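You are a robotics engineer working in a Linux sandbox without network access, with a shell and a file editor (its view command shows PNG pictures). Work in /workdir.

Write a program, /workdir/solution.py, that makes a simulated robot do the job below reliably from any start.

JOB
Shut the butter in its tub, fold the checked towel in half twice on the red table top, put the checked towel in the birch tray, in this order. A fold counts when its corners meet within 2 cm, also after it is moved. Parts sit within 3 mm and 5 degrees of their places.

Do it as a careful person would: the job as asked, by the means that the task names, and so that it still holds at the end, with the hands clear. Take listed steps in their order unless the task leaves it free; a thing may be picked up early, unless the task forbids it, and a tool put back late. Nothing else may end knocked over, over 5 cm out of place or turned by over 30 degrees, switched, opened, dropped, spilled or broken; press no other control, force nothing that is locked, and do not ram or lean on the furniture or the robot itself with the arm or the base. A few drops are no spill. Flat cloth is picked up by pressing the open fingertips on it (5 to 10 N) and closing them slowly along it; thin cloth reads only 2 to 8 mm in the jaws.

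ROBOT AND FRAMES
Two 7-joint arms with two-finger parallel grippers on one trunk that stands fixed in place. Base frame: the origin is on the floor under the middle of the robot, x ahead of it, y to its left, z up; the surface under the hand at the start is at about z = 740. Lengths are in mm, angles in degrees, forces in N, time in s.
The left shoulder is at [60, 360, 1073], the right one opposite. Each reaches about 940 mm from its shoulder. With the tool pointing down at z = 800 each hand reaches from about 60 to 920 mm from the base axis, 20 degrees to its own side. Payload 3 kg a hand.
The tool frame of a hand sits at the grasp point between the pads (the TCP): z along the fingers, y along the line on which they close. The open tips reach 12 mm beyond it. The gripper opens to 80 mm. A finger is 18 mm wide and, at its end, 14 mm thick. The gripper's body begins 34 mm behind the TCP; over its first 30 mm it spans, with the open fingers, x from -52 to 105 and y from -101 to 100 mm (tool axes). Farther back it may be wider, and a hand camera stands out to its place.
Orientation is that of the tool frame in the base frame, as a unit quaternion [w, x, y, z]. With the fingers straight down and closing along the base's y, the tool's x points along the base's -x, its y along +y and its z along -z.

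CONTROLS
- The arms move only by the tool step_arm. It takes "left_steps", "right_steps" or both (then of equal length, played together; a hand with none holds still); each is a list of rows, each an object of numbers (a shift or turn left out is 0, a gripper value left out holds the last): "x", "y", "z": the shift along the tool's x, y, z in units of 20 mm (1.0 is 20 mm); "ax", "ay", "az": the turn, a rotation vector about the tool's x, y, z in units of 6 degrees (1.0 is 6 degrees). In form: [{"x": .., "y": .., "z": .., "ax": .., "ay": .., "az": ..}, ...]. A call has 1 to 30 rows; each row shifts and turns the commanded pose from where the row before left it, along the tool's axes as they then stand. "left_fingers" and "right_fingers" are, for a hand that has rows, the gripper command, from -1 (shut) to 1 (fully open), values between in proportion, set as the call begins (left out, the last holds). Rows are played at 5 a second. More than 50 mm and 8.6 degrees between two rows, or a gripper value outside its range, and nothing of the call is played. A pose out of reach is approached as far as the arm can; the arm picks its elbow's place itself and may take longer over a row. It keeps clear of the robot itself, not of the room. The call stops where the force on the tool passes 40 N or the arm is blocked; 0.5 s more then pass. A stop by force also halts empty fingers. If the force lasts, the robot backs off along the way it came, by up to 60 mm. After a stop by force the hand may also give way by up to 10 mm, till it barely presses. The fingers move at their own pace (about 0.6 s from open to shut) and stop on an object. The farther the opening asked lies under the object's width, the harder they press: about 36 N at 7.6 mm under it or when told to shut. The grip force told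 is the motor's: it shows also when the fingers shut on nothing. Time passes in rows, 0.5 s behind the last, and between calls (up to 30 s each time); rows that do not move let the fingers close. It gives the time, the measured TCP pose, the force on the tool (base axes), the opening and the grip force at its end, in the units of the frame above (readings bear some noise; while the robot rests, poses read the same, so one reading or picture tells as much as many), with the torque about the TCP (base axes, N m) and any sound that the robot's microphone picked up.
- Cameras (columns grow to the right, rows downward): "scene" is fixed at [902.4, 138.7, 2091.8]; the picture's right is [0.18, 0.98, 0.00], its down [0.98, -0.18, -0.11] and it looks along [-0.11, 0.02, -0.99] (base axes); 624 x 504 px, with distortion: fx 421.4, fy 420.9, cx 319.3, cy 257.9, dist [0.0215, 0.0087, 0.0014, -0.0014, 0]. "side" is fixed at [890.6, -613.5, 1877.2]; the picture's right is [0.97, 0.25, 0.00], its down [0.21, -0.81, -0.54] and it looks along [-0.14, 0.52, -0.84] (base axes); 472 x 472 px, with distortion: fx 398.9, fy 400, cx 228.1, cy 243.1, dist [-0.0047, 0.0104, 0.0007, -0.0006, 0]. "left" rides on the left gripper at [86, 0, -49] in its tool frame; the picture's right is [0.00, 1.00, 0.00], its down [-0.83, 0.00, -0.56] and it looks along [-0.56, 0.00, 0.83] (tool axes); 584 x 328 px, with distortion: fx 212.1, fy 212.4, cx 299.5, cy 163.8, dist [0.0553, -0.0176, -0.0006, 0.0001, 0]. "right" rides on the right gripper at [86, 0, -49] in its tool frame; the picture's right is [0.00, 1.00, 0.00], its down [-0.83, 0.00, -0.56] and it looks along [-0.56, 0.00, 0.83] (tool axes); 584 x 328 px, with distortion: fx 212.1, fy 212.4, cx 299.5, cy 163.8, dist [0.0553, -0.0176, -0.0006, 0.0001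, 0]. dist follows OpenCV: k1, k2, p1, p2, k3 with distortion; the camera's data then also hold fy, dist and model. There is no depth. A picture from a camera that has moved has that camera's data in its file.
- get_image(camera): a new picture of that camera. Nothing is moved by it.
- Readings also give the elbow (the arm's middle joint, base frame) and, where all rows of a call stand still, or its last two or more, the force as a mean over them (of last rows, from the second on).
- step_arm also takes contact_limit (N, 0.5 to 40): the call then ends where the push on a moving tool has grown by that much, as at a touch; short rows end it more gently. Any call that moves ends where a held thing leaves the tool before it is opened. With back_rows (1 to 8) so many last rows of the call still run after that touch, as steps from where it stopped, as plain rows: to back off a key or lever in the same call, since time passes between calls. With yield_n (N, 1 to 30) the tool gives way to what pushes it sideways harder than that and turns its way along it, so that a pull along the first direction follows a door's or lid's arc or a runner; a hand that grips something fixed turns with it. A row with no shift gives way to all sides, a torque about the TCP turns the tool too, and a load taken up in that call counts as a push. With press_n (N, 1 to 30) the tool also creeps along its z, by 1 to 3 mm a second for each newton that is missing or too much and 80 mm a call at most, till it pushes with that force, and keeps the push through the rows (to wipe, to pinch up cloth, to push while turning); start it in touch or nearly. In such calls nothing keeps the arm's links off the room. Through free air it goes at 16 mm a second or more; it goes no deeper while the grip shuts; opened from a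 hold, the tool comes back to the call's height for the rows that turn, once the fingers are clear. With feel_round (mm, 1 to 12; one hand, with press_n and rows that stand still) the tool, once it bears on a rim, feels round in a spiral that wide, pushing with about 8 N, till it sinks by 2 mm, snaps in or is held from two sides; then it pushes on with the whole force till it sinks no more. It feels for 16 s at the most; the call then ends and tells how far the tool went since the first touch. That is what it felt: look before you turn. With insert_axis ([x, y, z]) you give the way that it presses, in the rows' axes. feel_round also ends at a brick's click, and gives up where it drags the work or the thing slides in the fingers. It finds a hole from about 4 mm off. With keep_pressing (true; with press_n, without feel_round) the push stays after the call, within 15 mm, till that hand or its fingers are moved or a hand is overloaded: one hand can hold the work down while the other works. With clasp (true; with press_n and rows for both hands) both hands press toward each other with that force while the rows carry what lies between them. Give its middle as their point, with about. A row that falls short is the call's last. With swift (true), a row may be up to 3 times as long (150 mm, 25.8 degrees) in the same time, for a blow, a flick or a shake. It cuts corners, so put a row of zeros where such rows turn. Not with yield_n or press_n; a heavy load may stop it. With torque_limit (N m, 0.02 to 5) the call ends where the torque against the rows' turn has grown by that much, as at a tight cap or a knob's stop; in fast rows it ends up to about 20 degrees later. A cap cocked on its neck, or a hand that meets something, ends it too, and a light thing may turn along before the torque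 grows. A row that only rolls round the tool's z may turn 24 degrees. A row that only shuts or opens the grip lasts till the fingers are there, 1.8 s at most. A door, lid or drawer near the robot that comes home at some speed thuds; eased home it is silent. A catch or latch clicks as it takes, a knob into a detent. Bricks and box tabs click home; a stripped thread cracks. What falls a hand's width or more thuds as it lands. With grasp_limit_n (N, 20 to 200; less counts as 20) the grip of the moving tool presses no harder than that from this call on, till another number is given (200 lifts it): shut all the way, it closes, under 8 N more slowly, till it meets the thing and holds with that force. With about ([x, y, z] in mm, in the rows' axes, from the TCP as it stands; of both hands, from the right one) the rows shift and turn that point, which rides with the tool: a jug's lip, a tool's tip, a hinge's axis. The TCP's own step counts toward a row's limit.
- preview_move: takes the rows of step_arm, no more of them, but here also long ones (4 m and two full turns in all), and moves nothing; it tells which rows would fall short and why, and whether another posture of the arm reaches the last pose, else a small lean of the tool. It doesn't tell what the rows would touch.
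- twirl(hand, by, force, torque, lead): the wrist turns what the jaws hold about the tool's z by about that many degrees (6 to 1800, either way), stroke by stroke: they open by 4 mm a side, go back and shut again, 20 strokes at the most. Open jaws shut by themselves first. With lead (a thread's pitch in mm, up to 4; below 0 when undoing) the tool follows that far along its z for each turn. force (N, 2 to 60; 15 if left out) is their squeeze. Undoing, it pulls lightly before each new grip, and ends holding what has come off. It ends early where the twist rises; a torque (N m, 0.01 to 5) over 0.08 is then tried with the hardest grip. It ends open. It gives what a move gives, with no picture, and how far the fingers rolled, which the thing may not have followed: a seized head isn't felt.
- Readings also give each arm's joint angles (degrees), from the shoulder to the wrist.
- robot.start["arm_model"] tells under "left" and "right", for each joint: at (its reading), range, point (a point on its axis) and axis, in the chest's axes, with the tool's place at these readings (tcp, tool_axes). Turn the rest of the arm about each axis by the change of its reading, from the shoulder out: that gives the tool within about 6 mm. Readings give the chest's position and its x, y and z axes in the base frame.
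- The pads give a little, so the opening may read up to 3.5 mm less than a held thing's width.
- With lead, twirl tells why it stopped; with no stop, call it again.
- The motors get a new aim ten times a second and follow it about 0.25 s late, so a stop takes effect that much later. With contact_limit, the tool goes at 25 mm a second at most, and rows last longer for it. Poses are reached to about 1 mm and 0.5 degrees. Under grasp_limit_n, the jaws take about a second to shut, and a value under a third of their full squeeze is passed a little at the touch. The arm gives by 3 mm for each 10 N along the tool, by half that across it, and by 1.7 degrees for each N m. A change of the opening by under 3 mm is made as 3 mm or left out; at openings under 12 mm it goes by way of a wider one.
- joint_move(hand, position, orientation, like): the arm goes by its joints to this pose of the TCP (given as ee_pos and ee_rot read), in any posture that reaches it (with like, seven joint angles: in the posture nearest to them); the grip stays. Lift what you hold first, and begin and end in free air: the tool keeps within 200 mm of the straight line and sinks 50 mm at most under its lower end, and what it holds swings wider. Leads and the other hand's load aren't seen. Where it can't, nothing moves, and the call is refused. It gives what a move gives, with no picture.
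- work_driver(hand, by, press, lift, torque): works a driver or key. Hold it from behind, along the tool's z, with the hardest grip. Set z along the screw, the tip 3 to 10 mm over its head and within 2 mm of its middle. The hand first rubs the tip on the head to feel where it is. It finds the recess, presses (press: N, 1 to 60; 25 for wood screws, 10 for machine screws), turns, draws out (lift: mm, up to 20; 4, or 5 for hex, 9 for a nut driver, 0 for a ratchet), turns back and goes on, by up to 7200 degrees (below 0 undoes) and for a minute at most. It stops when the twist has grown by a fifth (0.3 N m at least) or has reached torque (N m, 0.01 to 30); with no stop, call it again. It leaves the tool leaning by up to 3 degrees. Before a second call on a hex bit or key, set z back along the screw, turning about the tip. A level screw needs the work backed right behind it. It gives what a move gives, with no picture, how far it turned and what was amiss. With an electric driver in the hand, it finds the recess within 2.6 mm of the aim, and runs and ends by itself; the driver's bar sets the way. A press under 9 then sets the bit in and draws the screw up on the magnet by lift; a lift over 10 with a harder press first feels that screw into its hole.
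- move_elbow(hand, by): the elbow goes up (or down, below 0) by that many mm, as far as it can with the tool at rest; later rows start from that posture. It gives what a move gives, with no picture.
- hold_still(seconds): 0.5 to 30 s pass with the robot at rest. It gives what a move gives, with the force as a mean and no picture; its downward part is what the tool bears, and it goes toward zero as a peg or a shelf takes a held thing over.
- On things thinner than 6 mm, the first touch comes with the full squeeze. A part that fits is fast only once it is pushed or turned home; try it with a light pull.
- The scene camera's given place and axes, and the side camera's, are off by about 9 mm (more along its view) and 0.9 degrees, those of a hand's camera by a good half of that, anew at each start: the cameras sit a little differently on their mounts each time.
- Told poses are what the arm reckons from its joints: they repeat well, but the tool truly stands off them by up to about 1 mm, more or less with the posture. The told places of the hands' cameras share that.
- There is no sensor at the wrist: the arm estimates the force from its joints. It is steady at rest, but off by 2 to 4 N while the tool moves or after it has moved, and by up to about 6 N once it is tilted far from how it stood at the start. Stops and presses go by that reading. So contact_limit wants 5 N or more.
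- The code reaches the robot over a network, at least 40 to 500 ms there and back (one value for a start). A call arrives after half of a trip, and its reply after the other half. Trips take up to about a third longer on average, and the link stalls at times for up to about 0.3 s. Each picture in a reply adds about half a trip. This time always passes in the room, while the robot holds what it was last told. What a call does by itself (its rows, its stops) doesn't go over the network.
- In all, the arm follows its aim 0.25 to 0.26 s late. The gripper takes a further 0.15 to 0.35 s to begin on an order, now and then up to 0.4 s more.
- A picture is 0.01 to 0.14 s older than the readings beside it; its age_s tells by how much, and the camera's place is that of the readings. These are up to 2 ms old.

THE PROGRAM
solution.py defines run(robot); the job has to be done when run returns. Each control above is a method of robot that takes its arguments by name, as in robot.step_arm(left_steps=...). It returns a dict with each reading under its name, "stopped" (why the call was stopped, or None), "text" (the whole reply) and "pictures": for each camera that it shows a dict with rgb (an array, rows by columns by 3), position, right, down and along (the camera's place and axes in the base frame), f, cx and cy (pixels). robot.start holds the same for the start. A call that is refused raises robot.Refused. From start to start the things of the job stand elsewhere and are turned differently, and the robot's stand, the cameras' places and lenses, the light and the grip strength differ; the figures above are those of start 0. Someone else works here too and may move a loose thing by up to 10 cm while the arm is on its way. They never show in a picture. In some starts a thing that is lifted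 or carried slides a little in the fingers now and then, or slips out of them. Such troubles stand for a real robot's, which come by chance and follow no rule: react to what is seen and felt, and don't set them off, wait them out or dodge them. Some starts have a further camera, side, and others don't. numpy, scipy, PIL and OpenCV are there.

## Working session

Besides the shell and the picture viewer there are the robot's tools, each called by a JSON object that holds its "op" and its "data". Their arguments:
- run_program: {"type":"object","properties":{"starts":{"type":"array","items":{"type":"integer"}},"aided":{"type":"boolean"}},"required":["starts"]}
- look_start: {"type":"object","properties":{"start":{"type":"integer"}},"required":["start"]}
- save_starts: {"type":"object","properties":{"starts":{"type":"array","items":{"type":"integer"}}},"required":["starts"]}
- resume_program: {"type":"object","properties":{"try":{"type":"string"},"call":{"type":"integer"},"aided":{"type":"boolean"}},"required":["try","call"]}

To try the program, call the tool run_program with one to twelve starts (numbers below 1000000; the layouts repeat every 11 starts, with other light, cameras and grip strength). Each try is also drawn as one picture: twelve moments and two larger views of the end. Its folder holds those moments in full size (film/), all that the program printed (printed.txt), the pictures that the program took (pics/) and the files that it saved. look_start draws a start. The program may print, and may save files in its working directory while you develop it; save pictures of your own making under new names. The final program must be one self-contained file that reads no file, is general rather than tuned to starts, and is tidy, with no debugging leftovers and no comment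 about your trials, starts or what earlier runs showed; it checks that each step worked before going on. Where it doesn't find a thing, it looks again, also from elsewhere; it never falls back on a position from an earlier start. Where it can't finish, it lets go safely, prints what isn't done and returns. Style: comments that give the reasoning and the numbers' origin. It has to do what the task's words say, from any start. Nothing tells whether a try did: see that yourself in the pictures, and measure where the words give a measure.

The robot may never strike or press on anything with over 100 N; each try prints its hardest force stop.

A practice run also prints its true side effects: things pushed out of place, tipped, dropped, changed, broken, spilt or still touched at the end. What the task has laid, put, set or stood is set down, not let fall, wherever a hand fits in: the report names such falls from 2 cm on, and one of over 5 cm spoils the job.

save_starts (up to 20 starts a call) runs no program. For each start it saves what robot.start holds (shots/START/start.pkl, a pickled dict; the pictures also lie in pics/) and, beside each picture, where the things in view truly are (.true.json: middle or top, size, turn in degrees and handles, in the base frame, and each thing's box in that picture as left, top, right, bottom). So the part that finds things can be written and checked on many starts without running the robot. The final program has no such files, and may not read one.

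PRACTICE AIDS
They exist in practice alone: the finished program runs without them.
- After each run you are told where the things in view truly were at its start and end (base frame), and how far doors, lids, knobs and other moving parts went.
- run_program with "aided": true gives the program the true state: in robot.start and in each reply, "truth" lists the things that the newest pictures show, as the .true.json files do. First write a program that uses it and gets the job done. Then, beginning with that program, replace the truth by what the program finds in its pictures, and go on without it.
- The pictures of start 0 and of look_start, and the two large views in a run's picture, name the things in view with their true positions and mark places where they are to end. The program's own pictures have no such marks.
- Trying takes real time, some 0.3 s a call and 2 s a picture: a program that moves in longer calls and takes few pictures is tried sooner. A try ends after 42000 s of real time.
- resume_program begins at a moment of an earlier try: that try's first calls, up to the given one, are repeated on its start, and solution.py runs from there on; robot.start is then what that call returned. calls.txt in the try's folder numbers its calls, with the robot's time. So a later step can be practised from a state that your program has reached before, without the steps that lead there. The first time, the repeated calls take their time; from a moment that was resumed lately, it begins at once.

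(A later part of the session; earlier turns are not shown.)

```bash
cd /workdir; cat dev/p3.py
```

```text
# ---------------------------------------------------------------------------- the scene

def park(arms, *hands):
    """Lift hands out of the way, each to its own side."""
    arms.rise(hands, CLEAR)
    arms.go({hand: [(np.array([110, 320 * SIDE[hand], LOOKOUT]), facing(-45 * SIDE[hand]))]
             for hand in hands})


def survey(arms):
    """Find the table, adjust the cameras, and move the frame to the table's near edge."""
    arms.frame = UP * TABLE_HEIGHT, np.eye(3)
    arms.mounts = dict.fromkeys(HANDS)

    def look_from(middle, x, y, z, yaw, lean):
        arms.go({hand: [(at(middle, z) + [x, side * y, 0], facing(-side * yaw, lean, -side * yaw))]
                 for hand, side in SIDE.items()}, opening=80)
        return arms.look(*HANDS)

    # The hands begin in the middle of their reach, and then try nearer and to each side.
    for middle in ((640, 0), (500, 0), (600, 200), (600, -200)):
        views = (look_from(middle, 0, 190, LOOKOUT, 0, -8)
                 + look_from(middle, 20, 200, LOOKOUT, 60, 0))
        table, bare = find_table(views)
        towel = table and find_towel(views, table, 0)
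        if towel:
            break
    else:
        raise Setback("the red table top and the towel aren't to be seen")

    # The top's height is only told roughly, so it is felt.
    hand = 'left' if bare[1] > 0 else 'right'
    arms.move(hand, (at(bare, CLEAR), DOWN), (at(bare, 30), DOWN), opening=0)
    touched = arms.move(hand, (at(bare, -30), DOWN), step=2.5, contact_limit=10)
    if touched:
        arms.stay([hand], 6, press_n=10)
        arms.frame = UP * (TABLE_HEIGHT + arms.tip(hand)[2]), np.eye(3)
    arms.rise([hand], LOOKOUT)
    if not touched:
        raise Setback("the table top can't be felt")

    # From high and low and turned all ways, so that each of the mount's six errors shows.
    middle = np.clip(towel.centre, (600, -150), (790, 150))
    pairs = [look_from(middle, *place) for place in (
        (-140, 190, LOOKOUT, 0, -8), (-80, 160, 150, 0, 0), (-60, 150, 150, 85, -10),
        (-80, 160, 150, 170, 0), (-120, 200, 180, 60, 12))]
    for hand, views in zip(HANDS, zip(*pairs)):
        arms.mounts[hand] = calibrate(views, towel)

    views = [view for pair in pairs for view in pair]
    table = find_table(views)[0] or table
    table, stray = fit_rect(views, table, table.size, 0, 'table', ['room'], 40)
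    if stray > 6:
        raise Setback("the table's edges can't be made out")
    axes = turn('z', table.angle)
    centre = at(table.centre, 0) @ axes
    arms.frame = arms.frame[0] + axes[:, 0] * (centre[0] - table.size[0] / 2), axes
    return Rect(np.array([table.size[0] / 2, centre[1]]), 0.0, table.size)


def overviews(arms):
    """Pairs of (hand, view) from over each half of the table, then from other places."""
    for x, y, yaw in ((125, 300, 0), (30, 170, 0), (230, 340, 60), (230, 200, 140)):
        arms.rise(HANDS, CLEAR)
        arms.go({hand: [(np.array([x, side * y, LOOKOUT]), facing(-side * yaw))]
                 for hand, side in SIDE.items()}, opening=80)
        for hand in HANDS:
            yield arms.look(hand)[0]


def hand_for(place):
    return 'left' if place[1] > 0 else 'right'


def pull_nearer(arms, hand, hook, z, distance):
    """Hook the shut fingers inside an open vessel, and slide it toward the shoulder."""
    _, axes = arms.reaching(hand, at(hook, z))
    end = hook + distance * unit(arms.shoulder(hand)[:2] - hook)
    arms.settle(hand, (at(hook, CLEAR), axes), opening=0)
    if not arms.lower(hand, at(hook, z), axes):
        arms.move(hand, (at(end, z), axes), (at(end + 8 * unit(hook - end), z), axes), step=8)
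    arms.rise([hand], CLEAR)


# ---------------------------------------------------------------------------- butter and lid

class Dairy:
    """Puts the butter in the tub and the lid on it, with the hand on the tub's side."""

    def __init__(self, arms, table):
        self.arms, self.table = arms, table
        self.hand = self.tub = None

    # -- looking

    def locate(self, shape, heights, free):
        """Search the table for a thing, and measure it from close above."""
        low, high = corners(self.table).min(0), corners(self.table).max(0)
        for view in overviews(self.arms):
            rough = find_round([view], shape, low, high, heights)
            if rough and rough.score > shape.sure:
                self.hand = self.hand or hand_for(rough.foot)
                thing = self.inspect(shape, rough.foot, free)
                if thing:
                    return thing
        raise Setback(f"the {shape.name} isn't to be seen")

    def inspect(self, shape, foot, free):
        """Measure a thing from beside and from above it, which gives its height too."""
        arms, hand = self.arms, self.hand
        z = max(foot[2] + 100, TUB_HEIGHT + 80 if shape is TUB else CLEAR)
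        arms.rise([hand], CLEAR)
        views = []
        for aside in (-70 * SIDE[hand], 0):
            arms.move(hand, arms.reaching(hand, at(foot, z) + [0, aside, 0]), opening=66)
            views += arms.look(hand)
        thing = find_round(views, shape, foot[:2] - 40, foot[:2] + 40, [foot[2]], free)
        # It must show at that place in both pictures, or it was moved between them.
        if thing and all(match(view, shape, thing) > shape.sure for view in views):
            return thing
        return None

    def in_hand(self, shape, depth):
        """Where a thing's foot is from the fingertips, if it is about where it should be."""
        tip = self.arms.tip(self.hand)
        foot = tip - UP * depth
        thing = find_round(self.arms.look(self.hand), shape, foot[:2] - 12, foot[:2] + 12,
                           [foot[2]], 2 if shape is BUTTER else 3)
        return thing.foot - tip if thing and thing.score > shape.sure else None

    def tub_below(self, body):
        """The tub, seen past the held thing: (radius, lowest and highest z from the tips)."""
        radius, *heights = body
        tip = self.arms.tip(self.hand)
        views = self.arms.look(self.hand)
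        views[0].hide(np.array([tip + at(radius * toward(angle), z)
                                for angle in range(0, 360, 15) for z in heights]))
        for reach in (8, 130):
            tub = find_round(views, TUB._replace(face=None), tip[:2] - reach, tip[:2] + reach)
            if tub.score > TUB.sure:
                return tub
        return None

    # -- handling

    def find_tub(self):
        """Find the open tub, and bring it nearer if the fingers would have to lean to reach it."""
        for _ in range(3):
            self.tub = (self.tub and self.inspect(TUB, self.tub.foot, 2)) or self.locate(TUB, [0], 2)
            lean, heading = self.arms.lean_for(self.hand, self.tub.foot)
            if lean < MOST_LEAN:
                return
            # The shut fingers begin 15 mm clear of the wall, and stay over any butter inside.
            pull_nearer(self.arms, self.hand, self.tub.foot[:2] - 15 * toward(heading),
                        TUB_FLOOR + BUTTER_HEIGHT + 4, lean * REACH_PER_DEGREE + 20)
            self.tub = self.tub._replace(foot=at(self.arms.tip(self.hand), 0) + [22, 0, 0])
        raise Setback('the tub stands out of reach')

    def grip_axes(self, thing):
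        """Fingers that lean as they must at the tub, and keep clear of it here."""
        lean, heading = self.arms.lean_for(self.hand, self.tub.foot)
        lean = max(lean, self.arms.lean_for(self.hand, thing.foot)[0])
        yaw = heading
        if 45 < apart(thing.foot, self.tub.foot) < 120:
            yaw = wrap(bearing(self.tub.foot - thing.foot), 180)
        return facing(yaw, lean, heading)

    def reach_round(self, shape, thing, depth, axes, opening):
        """Bring the open fingers down round a thing, and see that it is still there."""
        arms, place = self.arms, thing.foot + depth * thing.axis
        arms.settle(self.hand, (place + UP * 50, axes), opening=opening)
        if arms.lower(self.hand, place, axes):
            raise Setback(f'the fingers met something on their way down to the {shape.name}')
        offset = self.in_hand(shape, depth)
        if offset is None or apart(offset, -depth * thing.axis) > 4:
            raise Setback(f"the {shape.name} isn't between the fingers")

    def take(self, name, is_held, release):
        """Note what the hand now holds, and how to put it back where it was."""
        arms, hand = self.arms, self.hand
        place, axes = arms.pose(hand)

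        def put_back():
            arms.rise([hand], place[2] + TUB_HEIGHT)
            arms.settle(hand, (at(place, arms.tip(hand)[2]), axes))
            arms.check_load()
            arms.lower(hand, place, axes)
            release()

        arms.load = Load(name, is_held, put_back)

    def bring_over_tub(self, z, axes, body, slip):
        """Carry the held thing over the tub, following the tub if that has been moved."""
        arms, hand = self.arms, self.hand
        for _ in range(4):
            arms.settle(hand, (at(self.tub.foot, z), axes), step=25)
            arms.check_load()
            tub = self.tub_below(body)
            if tub is None or arms.lean_for(hand, tub.foot)[0] > slope(-axes[:, 2]) + 3:
                self.tub = None
                raise Setback('the tub has been moved out of sight or reach')
            # Seen past the held thing it measures less well, so a small difference is no move.
            if apart(tub.foot, self.tub.foot) < 3:
                place = at(self.tub.foot - slip(), z)
                arms.settle(hand, (place, axes))
                return place
            self.tub = tub
        raise Setback("the tub doesn't stay in its place")

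    # -- the butter

    def close_on_butter(self):
        """Close in steps of 0.3 mm up to the first touch: a squeeze of 7 mm breaks the pat.

        The jaws make no step under 3 mm, so each one is taken from 6 mm wider.
        """
        arms, hand = self.arms, self.hand
        for opening in np.arange(BUTTER_WIDTH - 0.2, BUTTER_WIDTH - 9, -0.3):
            arms.stay([hand], 1, opening + 6)
            arms.stay([hand], 3, opening)
            if arms.squeeze(hand) >= 1.5:
                return
        raise Setback('the fingers found no butter')

    def holds_butter(self):
        """The grip is too light to tell by force, so the pat's side is looked for below the tips."""
        tip, axes = self.arms.pose(self.hand)
        side = tip + grid((15, -8), (21, 9), 4, 0) @ axes.T - UP * 6
        free, butter = self.arms.look(self.hand)[0].sample(side, 'butter')
        return np.mean(free * butter) > 0.5

    def release_butter(self):
        """Open by 2 mm a side only, as the tub's wall is just 4 mm behind the fingers."""
        self.arms.load = None
        self.arms.stay([self.hand], 3, self.arms.opening(self.hand) + 4)
        self.arms.rise([self.hand], CLEAR, step=12)

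    def in_tub(self, butter):
        return butter and apart(butter.foot, self.tub.foot) < 24 and butter.foot[2] < TUB_FLOOR + 8

    def put_butter_in_tub(self):
        arms = self.arms
        self.find_tub()
        butter = self.locate(BUTTER, [6], 3)
        if self.in_tub(butter):
            return
        # Only the top 13 mm are taken, as the fingers grow too thick for the tub farther back.
        depth = BUTTER_HEIGHT - 13
        axes = self.grip_axes(butter)
        self.reach_round(BUTTER, butter, depth, axes, BUTTER_WIDTH + 18)
        self.close_on_butter()
        self.take('butter', self.holds_butter, self.release_butter)

        z = TUB_HEIGHT + 10 + depth
        arms.rise([self.hand], z, step=15)
        arms.check_load()
        place = self.bring_over_tub(z, axes, (25, -depth - 3, 14), lambda: 0)
        # It is let go 1.5 mm over the floor, because a push from above breaks it too.
        if arms.lower(self.hand, at(place, TUB_FLOOR + 1.5 + depth), axes):
            if arms.tip(self.hand)[2] > TUB_FLOOR + 12 + depth:
                raise Setback('the butter met something on its way into the tub')
        self.release_butter()
        self.find_tub()
        if not self.in_tub(self.inspect(BUTTER, at(self.tub.foot, TUB_FLOOR), 3)):
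            raise Setback("the butter isn't in the tub")

    # -- the lid

    def holds_lid(self):
        return abs(self.arms.opening(self.hand) - KNOB_WIDTH) < 6

    def release_lid(self):
        self.arms.load = None
        self.arms.stay([self.hand], 2, LID_OPENING)

    def press_lid(self, lid):
        """Press the lid home on both sides of its knob. True if it then lies at its seat's height.

        Caught on the rim with one side it would read 3.5 mm more, with both 7 mm.
        """
        arms, hand = self.arms, self.hand
        arms.settle(hand, arms.reaching(hand, lid.foot + UP * (LID_DISC + 50)), opening=LID_OPENING)
        if arms.lower(hand, lid.foot + UP * (LID_DISC + 6), arms.pose(hand)[1]):
            return False
        if self.in_hand(HELD_LID, LID_DISC + 6) is None:
            raise Setback("the lid isn't under the fingers")
        arms.stay([hand], 8, press_n=15)
        height = arms.tip(hand)[2] - LID_DISC
        arms.rise([hand], CLEAR + 40)
        return abs(height - LID_SEAT) < 2.2

    def is_shut(self, lid):
        return abs(lid.foot[2] - LID_SEAT) < 6 and slope(lid.axis) < 7 and self.press_lid(lid)

    def find_lid(self, near=None):
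        return ((near is not None and self.inspect(LID, near, 5))
                or self.locate(LID, [0, 25, LID_SEAT + 2], 5))

    def shut_tub(self):
        arms, hand = self.arms, self.hand
        lid = self.find_lid()
        if self.is_shut(lid):
            return
        if lid.foot[2] > 35:  # it lies askew on the tub, and hides that
            self.tub = Round(at(lid.foot, 0), UP, 0)
        elif self.tub is None:
            self.find_tub()
            lid = self.find_lid(lid.foot)
        # The knob is taken down to 6 mm over the disc, and square to the lid if that lies askew.
        depth = LID_DISC + 6
        level = self.grip_axes(lid)
        lid = lid if slope(lid.axis) > 4 else lid._replace(axis=UP)
        self.reach_round(HELD_LID, lid, depth, swing(tilt_of(lid.axis)) @ level, LID_OPENING)
        arms.stay([hand], 4, 0)
        if not self.holds_lid():
            raise Setback("the fingers missed the lid's knob")
        self.take('lid', self.holds_lid, self.release_lid)

        z = TUB_HEIGHT + 14 + depth
        arms.rise([hand], z, step=15)
        arms.move(hand, (at(arms.tip(hand), z), level))
        place = self.bring_over_tub(z, level, (50, 4 - depth, 17 - depth),
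                                    lambda: self.lid_slip(depth))
        if not arms.lower(hand, at(place, LID_SEAT + depth - 4), level):
            if not self.bears_on_tub(depth):
                raise Setback('the lid found no tub under it')
        arms.stay([hand], 5, press_n=12)
        self.release_lid()
        if not self.is_shut(self.find_lid(at(self.tub.foot, LID_SEAT))):
            raise Setback("the lid doesn't sit on the tub")

    def bears_on_tub(self, depth):
        return self.arms.tip(self.hand)[2] > LID_SEAT + depth - 2

    def lid_slip(self, depth):
        """How far the lid has slid in the fingers; under 2 mm that can't be told from noise."""
        offset = self.in_hand(HELD_LID, depth)
        if offset is None:
            raise Setback('the lid has shifted in the fingers')
        return offset if apart(offset, (0, 0)) > 2 else 0
```

```bash
cd /workdir; cat dev/p4.py
```

```text
# ---------------------------------------------------------------------------- the towel

class Laundry:
    """Folds the towel twice and lays it in the tray, with the hand on the tray's side.

    The towel is kept as a rectangle whose angle stays with the cloth as that is turned.
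    """

    def __init__(self, arms, table):
        self.arms, self.table = arms, table
        self.towel = self.tray = self.flat = None
        self.layers = 1

    # -- looking

    def find_tray(self):
        for view in overviews(self.arms):
            self.tray = find_tray([view], self.table)
            if self.tray:
                self.carrier = hand_for(self.tray.centre)
                self.helper = hand_for(-self.tray.centre)
                return
        raise Setback("the birch tray isn't to be seen")

    def measure(self, views, guess, size, reach=15):
        return fit_rect(views, guess, size, 2.5 * self.layers, 'cloth', ['table', 'wood'], reach)

    def find_towel(self):
        """Measure the towel from both of its ends; where it hangs over, its size is known."""
        arms, towel = self.arms, self.towel
        arms.rise(HANDS, CLEAR)
        for x, y, yaw in ((0, 0, 90), (-60, 0, 45), (-60, 120, 0), (-60, -120, 0)):
            centre = towel.centre if towel else self.table.centre
            middle = np.clip(centre, (130, -200), (250, 200)) + [x, y]
            spread = max(np.ptp(corners(towel)[:, 1]) / 2 - 30, 150) if towel else 200
            arms.go({hand: [(at(middle, LOOKOUT) + [0, side * spread, 0], facing(-side * yaw))]
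                     for hand, side in SIDE.items()}, opening=80)
            views = arms.look(*HANDS)
            rough = find_towel(views, self.table, towel.angle if towel else 0)
            if rough:
                found, self.stray = self.measure(views, rough, (towel or rough).size)
                if found:
                    self.towel = found
                    return found
        raise Setback("the towel isn't to be seen")

    # -- sliding

    def slide(self, hands, spots, yaws, opening, centre, rotation):
        """Press on the towel and slide it till it has this centre and has turned by so much."""
        arms, towel = self.arms, self.towel

        def poses(share, z):
            middle = towel.centre + share * (centre - towel.centre)
            return {hand: (at(middle, z) + turn('z', share * rotation) @ at(spot - towel.centre, 0),
                           facing(yaw + share * rotation))
                    for hand, spot, yaw in zip(hands, spots, yaws)}

        def ways(*stages):
            return {hand: [poses(*stage)[hand] for stage in stages] for hand in hands}

        if len(hands) == 1:
            park(arms, *set(HANDS) - set(hands))
        arms.go(ways((0, CLEAR), (0, 20)), opening)
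        arms.go(ways((0, 0.7 * self.layers)), step=10)
        # 9 N holds the cloth under the fingers while it slips on the top.
        arms.stay(hands, 4, press_n=9)
        z = np.mean([arms.tip(hand)[2] for hand in hands])
        arms.go(ways((0.5, z), (1, z)), step=18, turning=7.6, press_n=9)
        arms.rise(hands, CLEAR)
        self.towel = Rect(centre, towel.angle + rotation, towel.size)

    def draw(self, edge):
        """Draw the open towel by its near side to this x, which also pulls out its ridges."""
        towel = self.towel
        spots = [towel.centre + [50 - towel.size[0] / 2, SIDE[hand] * towel.size[1] / 3]
                 @ rect_axes(towel) for hand in HANDS]
        centre = np.array([edge + towel.size[0] / 2, towel.centre[1]])
        self.slide(HANDS, spots, [towel.angle - 90, towel.angle + 90], 10, centre, -towel.angle)

    def shove(self, hand, centre, rotation, yaw):
        """Slide the folded towel by its middle, the open fingers ending at this yaw."""
        self.slide([hand], [self.towel.centre], [yaw - rotation], 80, centre, rotation)

    # -- folding

    def grip_edge(self, ways, hands, x):
        """Slide the open jaws over the strip that stands off the table, and shut them."""
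        arms = self.arms
        z = 1 + self.layers
        arms.go(ways([(-55, 60), (-55, z)]), opening=76)
        arms.go(ways([(x, z)]), step=20)
        arms.stay(hands, 6, 0)

        def is_held():
            return all(0.7 < arms.opening(hand) < 12 for hand in hands)

        if not is_held():
            arms.stay(hands, 3, 76)
            arms.go(ways([(-55, z), (-55, 60)]))
            raise Setback("the fingers missed the towel's edge")
        arms.load = Load('towel', is_held, lambda: self.drop_towel(hands))

    def drop_towel(self, hands):
        arms = self.arms
        arms.load = None
        arms.go({hand: [(at(arms.tip(hand), 30), arms.pose(hand)[1])] for hand in hands})
        arms.stay(hands, 3, 70)

    def fold(self):
        """Take the near side at both ends and lay it on the far one."""
        arms, towel = self.arms, aligned(self.towel, 0)
        length, width = towel.size
        # Close together the wrists are splayed, to keep the grippers' bodies apart.
        spread = max(width / 2 - 30, 55)
        roll = 12 if spread < 100 else 0
        middle, skew = towel.centre[1] - np.radians(towel.angle) * length / 2, towel.angle
        grip_x = GRIP_X - spread * abs(np.radians(skew))

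        def ways(points, spread=spread):
            """Points are (x, z), and may go on with lean, y of the middle, and turn."""
            poses = {hand: [] for hand in HANDS}
            for point in points:
                x, z, lean, y, angle = point + (FLAT_LEAN, middle, skew)[len(point) - 2:]
                for hand, side in SIDE.items():
                    poses[hand].append(([x, y, z] + turn('z', angle) @ [0, side * spread, 0],
                                        turn('z', angle) @ facing(-90 * side, lean, 0, -roll * side)))
            return poses

        arms.go(ways([(-50, 80)], max(spread, 170)), opening=76)
        self.grip_edge(ways, HANDS, grip_x)
        bite = length / 2 - towel.centre[0] + grip_x  # the cloth behind the fingertips

        # The lift first drags the towel nearer, which stretches it and brings its far side into
        # reach. Hanging from 62 % of the fold's height it takes the line of a chain, whose pull
        # (the drag of the lying part) is the weight of about 100 mm of cloth.
        far = min(length / 2 + 80, 275)
        crease, height = far - length / 2, length / 2 - bite
        z = 0.62 * height
        x = far - (length - bite) + np.sqrt(z * z + 200 * z) - 100 * np.arccosh(1 + z / 100)
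        arms.go(ways([(GRIP_X - 15, 20, 65), (x, z, 45), ((x + crease) / 2, 0.9 * height, 20),
                      (crease, height, 0)]), step=25)
        arms.check_load()

        # The lying half has moved, so its far side is measured again from the top of the arc.
        part = np.array([0.3 * length, width])
        guess = Rect(np.array([far - part[0] / 2, middle]), 0.0, part)
        lying, _ = self.measure(arms.look(*HANDS), guess, part, 30)
        if lying is None:
            raise Setback("the towel's far side isn't to be seen")
        x, y = lying.centre + (lying.size[0] / 2 - bite) * toward(lying.angle)

        # The hands come down at 45 degrees, so that the top layer neither drags nor bunches, and
        # let go 12 mm up, as the bite hangs bent round the finger. It flops 3 mm forward.
        z, lean = 13 + self.layers, -8
        turning = x + 5 - z
        arms.go(ways([((crease + turning) / 2, (height + z) / 2, lean,
                       0.2 * middle + 0.8 * y, 0.8 * lying.angle),
                      (min(turning, x - 9), z + 3, lean, y, lying.angle),
                      (x - 3, z, lean, y, lying.angle)]), step=18)
        arms.check_load()
        arms.load = None
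        arms.stay(HANDS, 3, 70)
        arms.go(ways([(x + 5, 45, lean, y, lying.angle), (x - 10, 130, 0, y, lying.angle)]), step=25)
        self.layers *= 2
        size = np.array([length / 2, width])
        folded = Rect(np.array([x + bite - size[0] / 2, y]), lying.angle, size)
        self.towel = aligned(folded, self.towel.angle)

    def check_fold(self, size):
        """Layers that miss each other by 20 mm widen the outline by half of that, or all of it."""
        excess = self.find_towel().size - size
        if np.abs(excess).max() > 20 or self.stray > 12:
            raise Failed(f'the fold came out {np.abs(excess).max():.0f} mm off')
        self.towel = self.towel._replace(size=size)

    def fold_once(self):
        if self.tray is None:
            self.find_tray()
        if self.layers == 1:
            self.find_towel()
            if self.flat is None:
                # Drawn up to the edge it lies smooth and all in view, and is measured.
                self.draw(12)
                self.flat = self.find_towel().size
            for attempt in range(5):
                self.towel = self.towel._replace(size=self.flat)
                miss = self.towel.centre[0] - self.flat[0] / 2 + OVERHANG
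                if abs(miss) < 3 + attempt and abs(self.towel.angle) < 0.8 + 0.2 * attempt:
                    break
                self.draw(-OVERHANG)
                self.find_towel()
            else:
                raise Setback("the towel won't lie along the table's edge")
            self.fold()
        self.check_fold(self.flat / [2, 1])

    def fold_again(self):
        # The strip is turned end on, its open side away from the tray.
        angle = -90 * SIDE[self.carrier]
        if self.layers == 2:
            for attempt in range(6):
                towel = self.towel if attempt == 0 and abs(self.towel.angle) < 30 else self.find_towel()
                self.towel = towel._replace(size=self.flat / [2, 1])
                centre = np.array([self.flat[1] / 2 - OVERHANG, 0])
                rotation = angle - towel.angle
                if abs(rotation) < 2 + attempt / 2 and abs(towel.centre[0] - centre[0]) < 4 + attempt:
                    break
                # The long strip bends, and follows some 4 degrees short.
                rotation += 4 * np.sign(rotation) * (abs(rotation) > 1)
                self.shove(self.carrier, centre, rotation, angle)
            else:
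                raise Setback("the towel won't lie end on to the table's edge")
            self.fold()
        self.check_fold(self.flat / 2)

    # -- into the tray

    def corner_grip(self):
        """Where the packet is taken, and the heading in which it then hangs from the fingers.

        At the corner where all four layers end, the jaws pin them together; taken anywhere else
        they would part as it hangs. The grip is 26 and 30 mm in from the two open sides.
        """
        towel, side = self.towel, SIDE[self.carrier]
        open_side, open_end = toward(towel.angle), toward(towel.angle + 90 * side)
        grip = towel.centre + (towel.size[0] / 2 - 26) * open_side + (towel.size[1] / 2 - 30) * open_end
        return grip, bearing(-open_end) - side * SLANT

    def bring_corner_to_edge(self):
        side = SIDE[self.carrier]
        for attempt in range(6):
            self.towel = self.towel._replace(size=self.flat / 2)
            grip, heading = self.corner_grip()
            rotation = -wrap(heading)
            offset = (turn('z', rotation) @ at(self.towel.centre - grip, 0))[:2]
            if abs(rotation) > 20:
                # A wide turn is made clear of the edge, in the middle of the wrist's range.
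                self.shove(self.helper, np.array([160, 20 * side]), rotation,
                           45 * side + rotation / 2)
            elif abs(rotation) > 3 + attempt or abs(grip[0] - GRIP_X) > 3 + attempt / 2:
                self.shove(self.helper, np.array([GRIP_X + offset[0], self.towel.centre[1]]),
                           rotation, 90 * side)
            else:
                return
            self.find_towel()
        raise Setback("the towel's corner won't come to the table's edge")

    def lay_in_tray(self):
        """Lift the packet by its corner, set its low end in the tray, and draw it down flat."""
        arms, hand, side = self.arms, self.carrier, SIDE[self.carrier]
        grip, heading = self.corner_grip()
        offset = turn('z', -heading) @ at(self.towel.centre - grip, 0)
        hang = ((corners(self.towel) - grip) @ toward(heading)).max()

        def ways(points):
            return {hand: [(np.array([x, grip[1], z]), facing(-90 * side, *(lean or [FLAT_LEAN])))
                           for x, z, *lean in points]}

        park(arms, self.helper)
        arms.go(ways([(-50, 80)]), opening=76)
        self.grip_edge(ways, [hand], GRIP_X)
        arms.go(ways([(GRIP_X, 30, 55), (14, 90, 25), (hang - 94, hang - 50, 8),
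                      (hang - 54, hang + 45, 8)]), step=20)

        for _ in range(3):
            tray = aligned(self.tray, 0)
            if (tray.size[0] > tray.size[1]) != (self.flat[1] > self.flat[0]):
                tray = aligned(tray, tray.angle + 90 * side)
            heading = tray.angle - side * SLANT
            end = at(tray.centre, TRAY_FLOOR) - turn('z', heading) @ offset + LANDING * [1, -side, 0]
            first = np.clip(arms.lean_for(hand, end[:2] + (hang + 20) * toward(heading))[0] + 4, 8, 40)

            def over(along, z, lean):
                return (end + at(along * toward(heading), z), facing(heading - 90 * side, lean, heading))

            arms.move(hand, over(hang + 20, hang + 45, first), step=30, turning=6)
            arms.check_load()
            seen = find_tray(arms.look(hand), self.table)
            if seen is None or apart(seen.centre, self.tray.centre) < 10:
                break
            self.tray = seen

        # It is dragged by 20 mm as it goes down, which keeps it from rucking, and let go with the
        # fingers clear of the rim.
        arms.move(hand, over(hang + 20, hang + 6, first), over(hang - 26, hang - 12, first), step=12)
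        arms.move(hand, over(55, 90, 35), over(17, 53, 35), over(13, 45, 35), step=16)
        arms.load = None
        arms.stay([hand], 3, 50)
        arms.move(hand, over(-9, 80, 35), over(0, 150, 0), step=20)
        self.towel = Rect(tray.centre, tray.angle - 90 * -side + 180, self.flat / 2)

    def room_in_tray(self):
        """The least gap between the packet and the tray's walls; below 0 if it lies over one."""
        arms, hand = self.arms, self.carrier
        views = []
        for yaw, shift in ((0, [-100, 0]), (-90 * SIDE[hand], [-20, 50 * SIDE[hand]])):
            arms.move(hand, arms.reaching(hand, at(self.tray.centre + shift, LOOKOUT), yaw), opening=80)
            views += arms.look(hand)
        self.tray = find_tray(views, self.table) or self.tray
        rough = find_towel(views, self.table, self.towel.angle)
        towel = rough and self.measure(views, rough, self.flat / 2)[0]
        if towel is None:
            raise Setback("the towel isn't to be seen")
        self.towel = towel
        return margin(self.tray, corners(towel)).min() - TRAY_WALL

    def put_in_tray(self):
        arms = self.arms
        self.find_tray()
        if margin(self.tray, self.towel.centre) < 0:
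            self.find_towel()
            self.bring_corner_to_edge()
            self.lay_in_tray()
        if self.room_in_tray() < -8:
            raise Setback('the towel lies over the rim of the tray')


# ---------------------------------------------------------------------------- the job

def let_go(arms):
    """Set down whatever is still held, and lift the hands clear."""
    try:
        arms.check_load()
        if arms.load:
            arms.load.put_back()
    except Setback as trouble:
        print(f'While setting down: {trouble}.')
    arms.load = None
    for hand in HANDS:
        # Opening by a little frees the fingers without their striking the tub's wall.
        if arms.squeeze(hand) > 1:
            arms.stay([hand], 3, arms.opening(hand) + 12)
    arms.rise(HANDS, CLEAR + 40, step=15)


def persist(arms, step):
    """Do a step, from a new look each time that it goes wrong."""
    for _ in range(TRIES):
        try:
            return step()
        except (Setback, arms.robot.Refused) as trouble:
            print(f'Setback: {trouble}.')
            let_go(arms)
    raise Failed(f'it went wrong {TRIES} times')


def run(robot):
    arms = Arms(robot)
    undone = ['put the butter in the tub', 'shut the tub', 'fold the towel once',
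              'fold it again', 'put it in the tray']
    try:
        table = persist(arms, lambda: survey(arms))
        dairy, laundry = Dairy(arms, table), Laundry(arms, table)
        for step in (dairy.put_butter_in_tub, dairy.shut_tub,
                     laundry.fold_once, laundry.fold_again, laundry.put_in_tray):
            persist(arms, step)
            print(f'Done: {undone.pop(0)}.')
        park(arms, *HANDS)
    except (Failed, Setback, robot.Refused) as trouble:
        print(f'Stopped, because {trouble}.')
    if undone:
        print(f"Not done: {'; '.join(undone)}.")
```

```bash
cd /workdir; cat dev/dbg.py; cat dev/sum.py; cat dev/tl2.py
```

```text
# ======== debug tail
import builtins as _b, pickle as _pk, time as _t, traceback as _tb
np.set_printoptions(precision=1, suppress=True, linewidth=200)
_lf = open('log.txt', 'w')
_S = dict(n=0, pic=0, t=0, truth=[], arms=None)
def _log(*a): _b.print(f"[{_S['n']} {_S['t']:.0f}s]", *a, file=_lf, flush=True)
def print(*a):
    _log('PRINT', *a)
    if not str(a[0]).startswith('Done'): _b.print(*a)
class _Robot:
    def __init__(s, r): s._r = r; s.start = r.start; s.Refused = r.Refused
    def __getattr__(s, name):
        def f(**kw):
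            r = getattr(s._r, name)(**kw); _S['n'] += 1
            if r.get('truth'): _S['truth'] = r['truth']
            _S['t'] = r.get('time_s', _S['t']) or _S['t']
            if name == 'get_image':
                a = _S['arms']; h = kw['camera']
                _pk.dump(dict(picture=r['pictures'][h], frame=a.frame, mount=a.mounts[h], pose=a.pose(h), opening=a.opening(h), truth=r.get('truth')), open(f"v{_S['n']:03d}_{h}.pkl", 'wb'))
            elif r.get('stopped'): _log('STOP', r['stopped'][:50], [(h, r[h + '_ee_pos'], r[h + '_ft_force']) for h in HANDS if h + '_steps' in kw])
            if _S.get('trace') and name == 'step_arm': _log('  tr', _S['trace'], [(np.array(r[h + '_ee_pos']) - _S['arms'].frame[0], r[h + '_grip_width']) for h in HANDS if h + '_steps' in kw], _tw())
            return r
        return f
def _tr(name, key='centre'):
    for t in _S['truth']:
        if t['name'] == name and key in t: return t
def _loc(p):
    o, ax = _S['arms'].frame; p = np.array(p, float)
    return (p - o[:p.shape[-1]]) @ ax[:p.shape[-1], :p.shape[-1]]
_N = dict(tub='butter tub', lid='butter tub lid', butter='fluted butter pat')
def _foot(n):
    t = _tr(_N[n])
    return None if t is None else _loc([*t['centre'][:2], t['foot_top_z'][0]])
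def _rnd(n, r):
    f = _foot(n)
    if r is None: return f'{n} None true {f}'
    return f"{n} {r.foot} sc {r.score:.2f} tilt {slope(r.axis):.1f} " + ('' if f is None else f"err {r.foot - f} ttilt {_tr(_N[n])['tilt']}")
def _tw():
    t = _tr('checked towel')
    if not t: return ''
    c = _loc(t['own_corners']); D = lambda i, j: int(np.linalg.norm(c[i] - c[j]))
    return f"true {c.round().astype(int).tolist()} d01,32 {D(0,1)} {D(3,2)} d03,12 {D(0,3)} {D(1,2)}"
def _rc(r): return 'None' if r is None else f'{r.centre} {r.angle:.1f} {r.size}'
def _hook(cls, name, text):
    f = getattr(cls, name, None)
    if f is None: return
    def g(s, *a, **k):
        r = f(s, *a, **k)
        try: _log(name, text(s, r, *a))
        except Exception as e: _log(name, 'logerr', repr(e))
        return r
    setattr(cls, name, g)
_hook(Dairy, 'inspect', lambda s, r, sh, *a: _rnd(sh.name, r))
_hook(Dairy, 'tub_below', lambda s, r, *a: _rnd('tub', r))
_hook(Dairy, 'in_hand', lambda s, r, sh, *a: f"{sh.name} {r} true {None if _foot(sh.name) is None else (_foot(sh.name) - s.arms.tip(s.hand), _tr(_N[sh.name])['tilt'])}")
_hook(Dairy, 'close_on_butter', lambda s, r: f'{s.arms.opening(s.hand)} {s.arms.squeeze(s.hand)}')
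_hook(Dairy, 'holds_butter', lambda s, r: f"{r} g {s.arms.squeeze(s.hand)} true {None if _foot('butter') is None else _foot('butter') - s.arms.tip(s.hand)}")
_hook(Dairy, 'press_lid', lambda s, r, *a: f'{r}')
_hook(Laundry, 'find_towel', lambda s, r, *a: f'{_rc(r)} stray {s.stray:.1f} {_tw()}')
_hook(Laundry, 'measure', lambda s, r, *a: f'{_rc(r[0])} {r[1]:.1f}' + (' ' + _tw() if len(a) > 3 else ''))
_hook(Laundry, 'grip_edge', lambda s, r, w, hands, x: f'{[s.arms.opening(h) for h in hands]}')
_hook(Laundry, 'room_in_tray', lambda s, r: f"{r:.1f} towel {_rc(s.towel)} tray {_rc(s.tray)} rel {(s.towel.centre - s.tray.centre) @ rect_axes(s.tray).T} {_tw()}")
def _trace(name):
    f = getattr(Laundry, name)
    def g(s, *a):
        _S['trace'] = f'{name}{s.layers}'
        try: return f(s, *a)
        finally: _S['trace'] = None
    setattr(Laundry, name, g)
_trace('fold'); _trace('lay_in_tray')
_sl = Laundry.slide
def _slide(s, hands, spots, yaws, opening, centre, rotation):
    _log('slide', _rc(s.towel), 'by', centre - s.towel.centre, round(rotation, 1)); _sl(s, hands, spots, yaws, opening, centre, rotation)
Laundry.slide = _slide
_st = Arms.stay
def _stay(s, hands, rows, opening=None, **o):
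    _st(s, hands, rows, opening, **o)
    if 'press_n' in o: _log('press', o['press_n'], [(s.tip(h), s.reading[h + '_ft_force'][2]) for h in hands])
Arms.stay = _stay
_ft = find_tray
def find_tray(*a):
    r = _ft(*a); t = _tr('birch tray', 'top')
    _log('tray', _rc(r), '' if not (t and r) else f"err {r.centre - _loc(t['top'][:2])}")
    return r
_sv = survey
def survey(arms):
    r = _sv(arms); _log('survey', arms.frame[0], round(bearing(arms.frame[1][:, 0]), 2), _rc(r), arms.mounts)
    return r
_ai = Arms.__init__
def _init(s, *a): _ai(s, *a); _S['arms'] = s
Arms.__init__ = _init
_run = run
def run(robot):
    try: _run(_Robot(robot))
    except Exception: _log(_tb.format_exc()); raise
import sys,glob,re,json,numpy as np
def cs(l): return np.array(json.loads(re.search(r'true (\[\[.*\]\])',l).group(1)))
def errs(c,k):
    D=lambda i,j:int(np.linalg.norm(c[i]-c[j]))
    return (D(0,1),D(3,2)) if k==1 else (D(0,1),D(3,2),D(0,3),D(1,2),max(D(0,2),D(1,3)))
for d in sorted(glob.glob(f'runs/{sys.argv[1]}_*'),key=lambda d:int(d.split('start')[1])):
    L=open(d+'/log.txt').read().splitlines(); out=[d.split('start')[1]]; last=None; n=0; grips=[]
    for l in L:
        if 'true [[' in l: last=cs(l)
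        if '] slide' in l: n+=1
        if 'grip_edge' in l: grips=l.split('grip_edge')[1].strip()
        if 'close_on_butter' in l: out.append('b'+'/'.join(l.split()[-2:]))
        if 'Done: fold the' in l: out.append(f'| s{n} {grips} F1 {errs(last,1)}'); n=0
        if 'Done: fold it' in l: out.append(f'| s{n} {grips} F2 {errs(last,2)}'); n=0
        if 'room_in_tray' in l: out.append(f"| s{n} {grips} T {errs(last,2)} room {l.split()[3]} rel {re.search(r'rel (.*?]) ',l).group(1)}"); n=0
    print(*out)
import sys,time,glob,pickle
for k in (1,2,3,4): exec(open(f'dev/p{k}.py').read())
np.set_printoptions(precision=1,suppress=True,linewidth=200)
def ld(run,n):
    f=glob.glob(f'runs/{run}/v{n:03d}_*.pkl')[0]; d=pickle.load(open(f,'rb'))
    v=View(d['picture'],d['frame'],d['mount'],d['pose'],d['opening']); v.rgb=d['picture']['rgb']; v.d=d; v.tip=d['pose'][0]
    return v
def show(vs,cols=3,k=1.0,dim=True):
    ims=[]
    for v in vs:
        im=v.rgb[...,::-1].copy()
        if dim: im[v.free<1]//=2
        ims.append(im)
    while len(ims)%cols: ims.append(ims[0]*0)
    cv2.imwrite('dev/m.png',cv2.resize(np.vstack([np.hstack(ims[i:i+cols]) for i in range(0,len(ims),cols)]),None,fx=k,fy=k,interpolation=cv2.INTER_AREA))
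def plan(v,lo,hi,z=3,step=.6):
    P=grid(lo,hi,step,z); px=v.pixels(P).astype(np.float32)
    return cv2.remap(v.rgb[...,::-1].copy(),px,None,cv2.INTER_CUBIC)[::-1,::-1]
```

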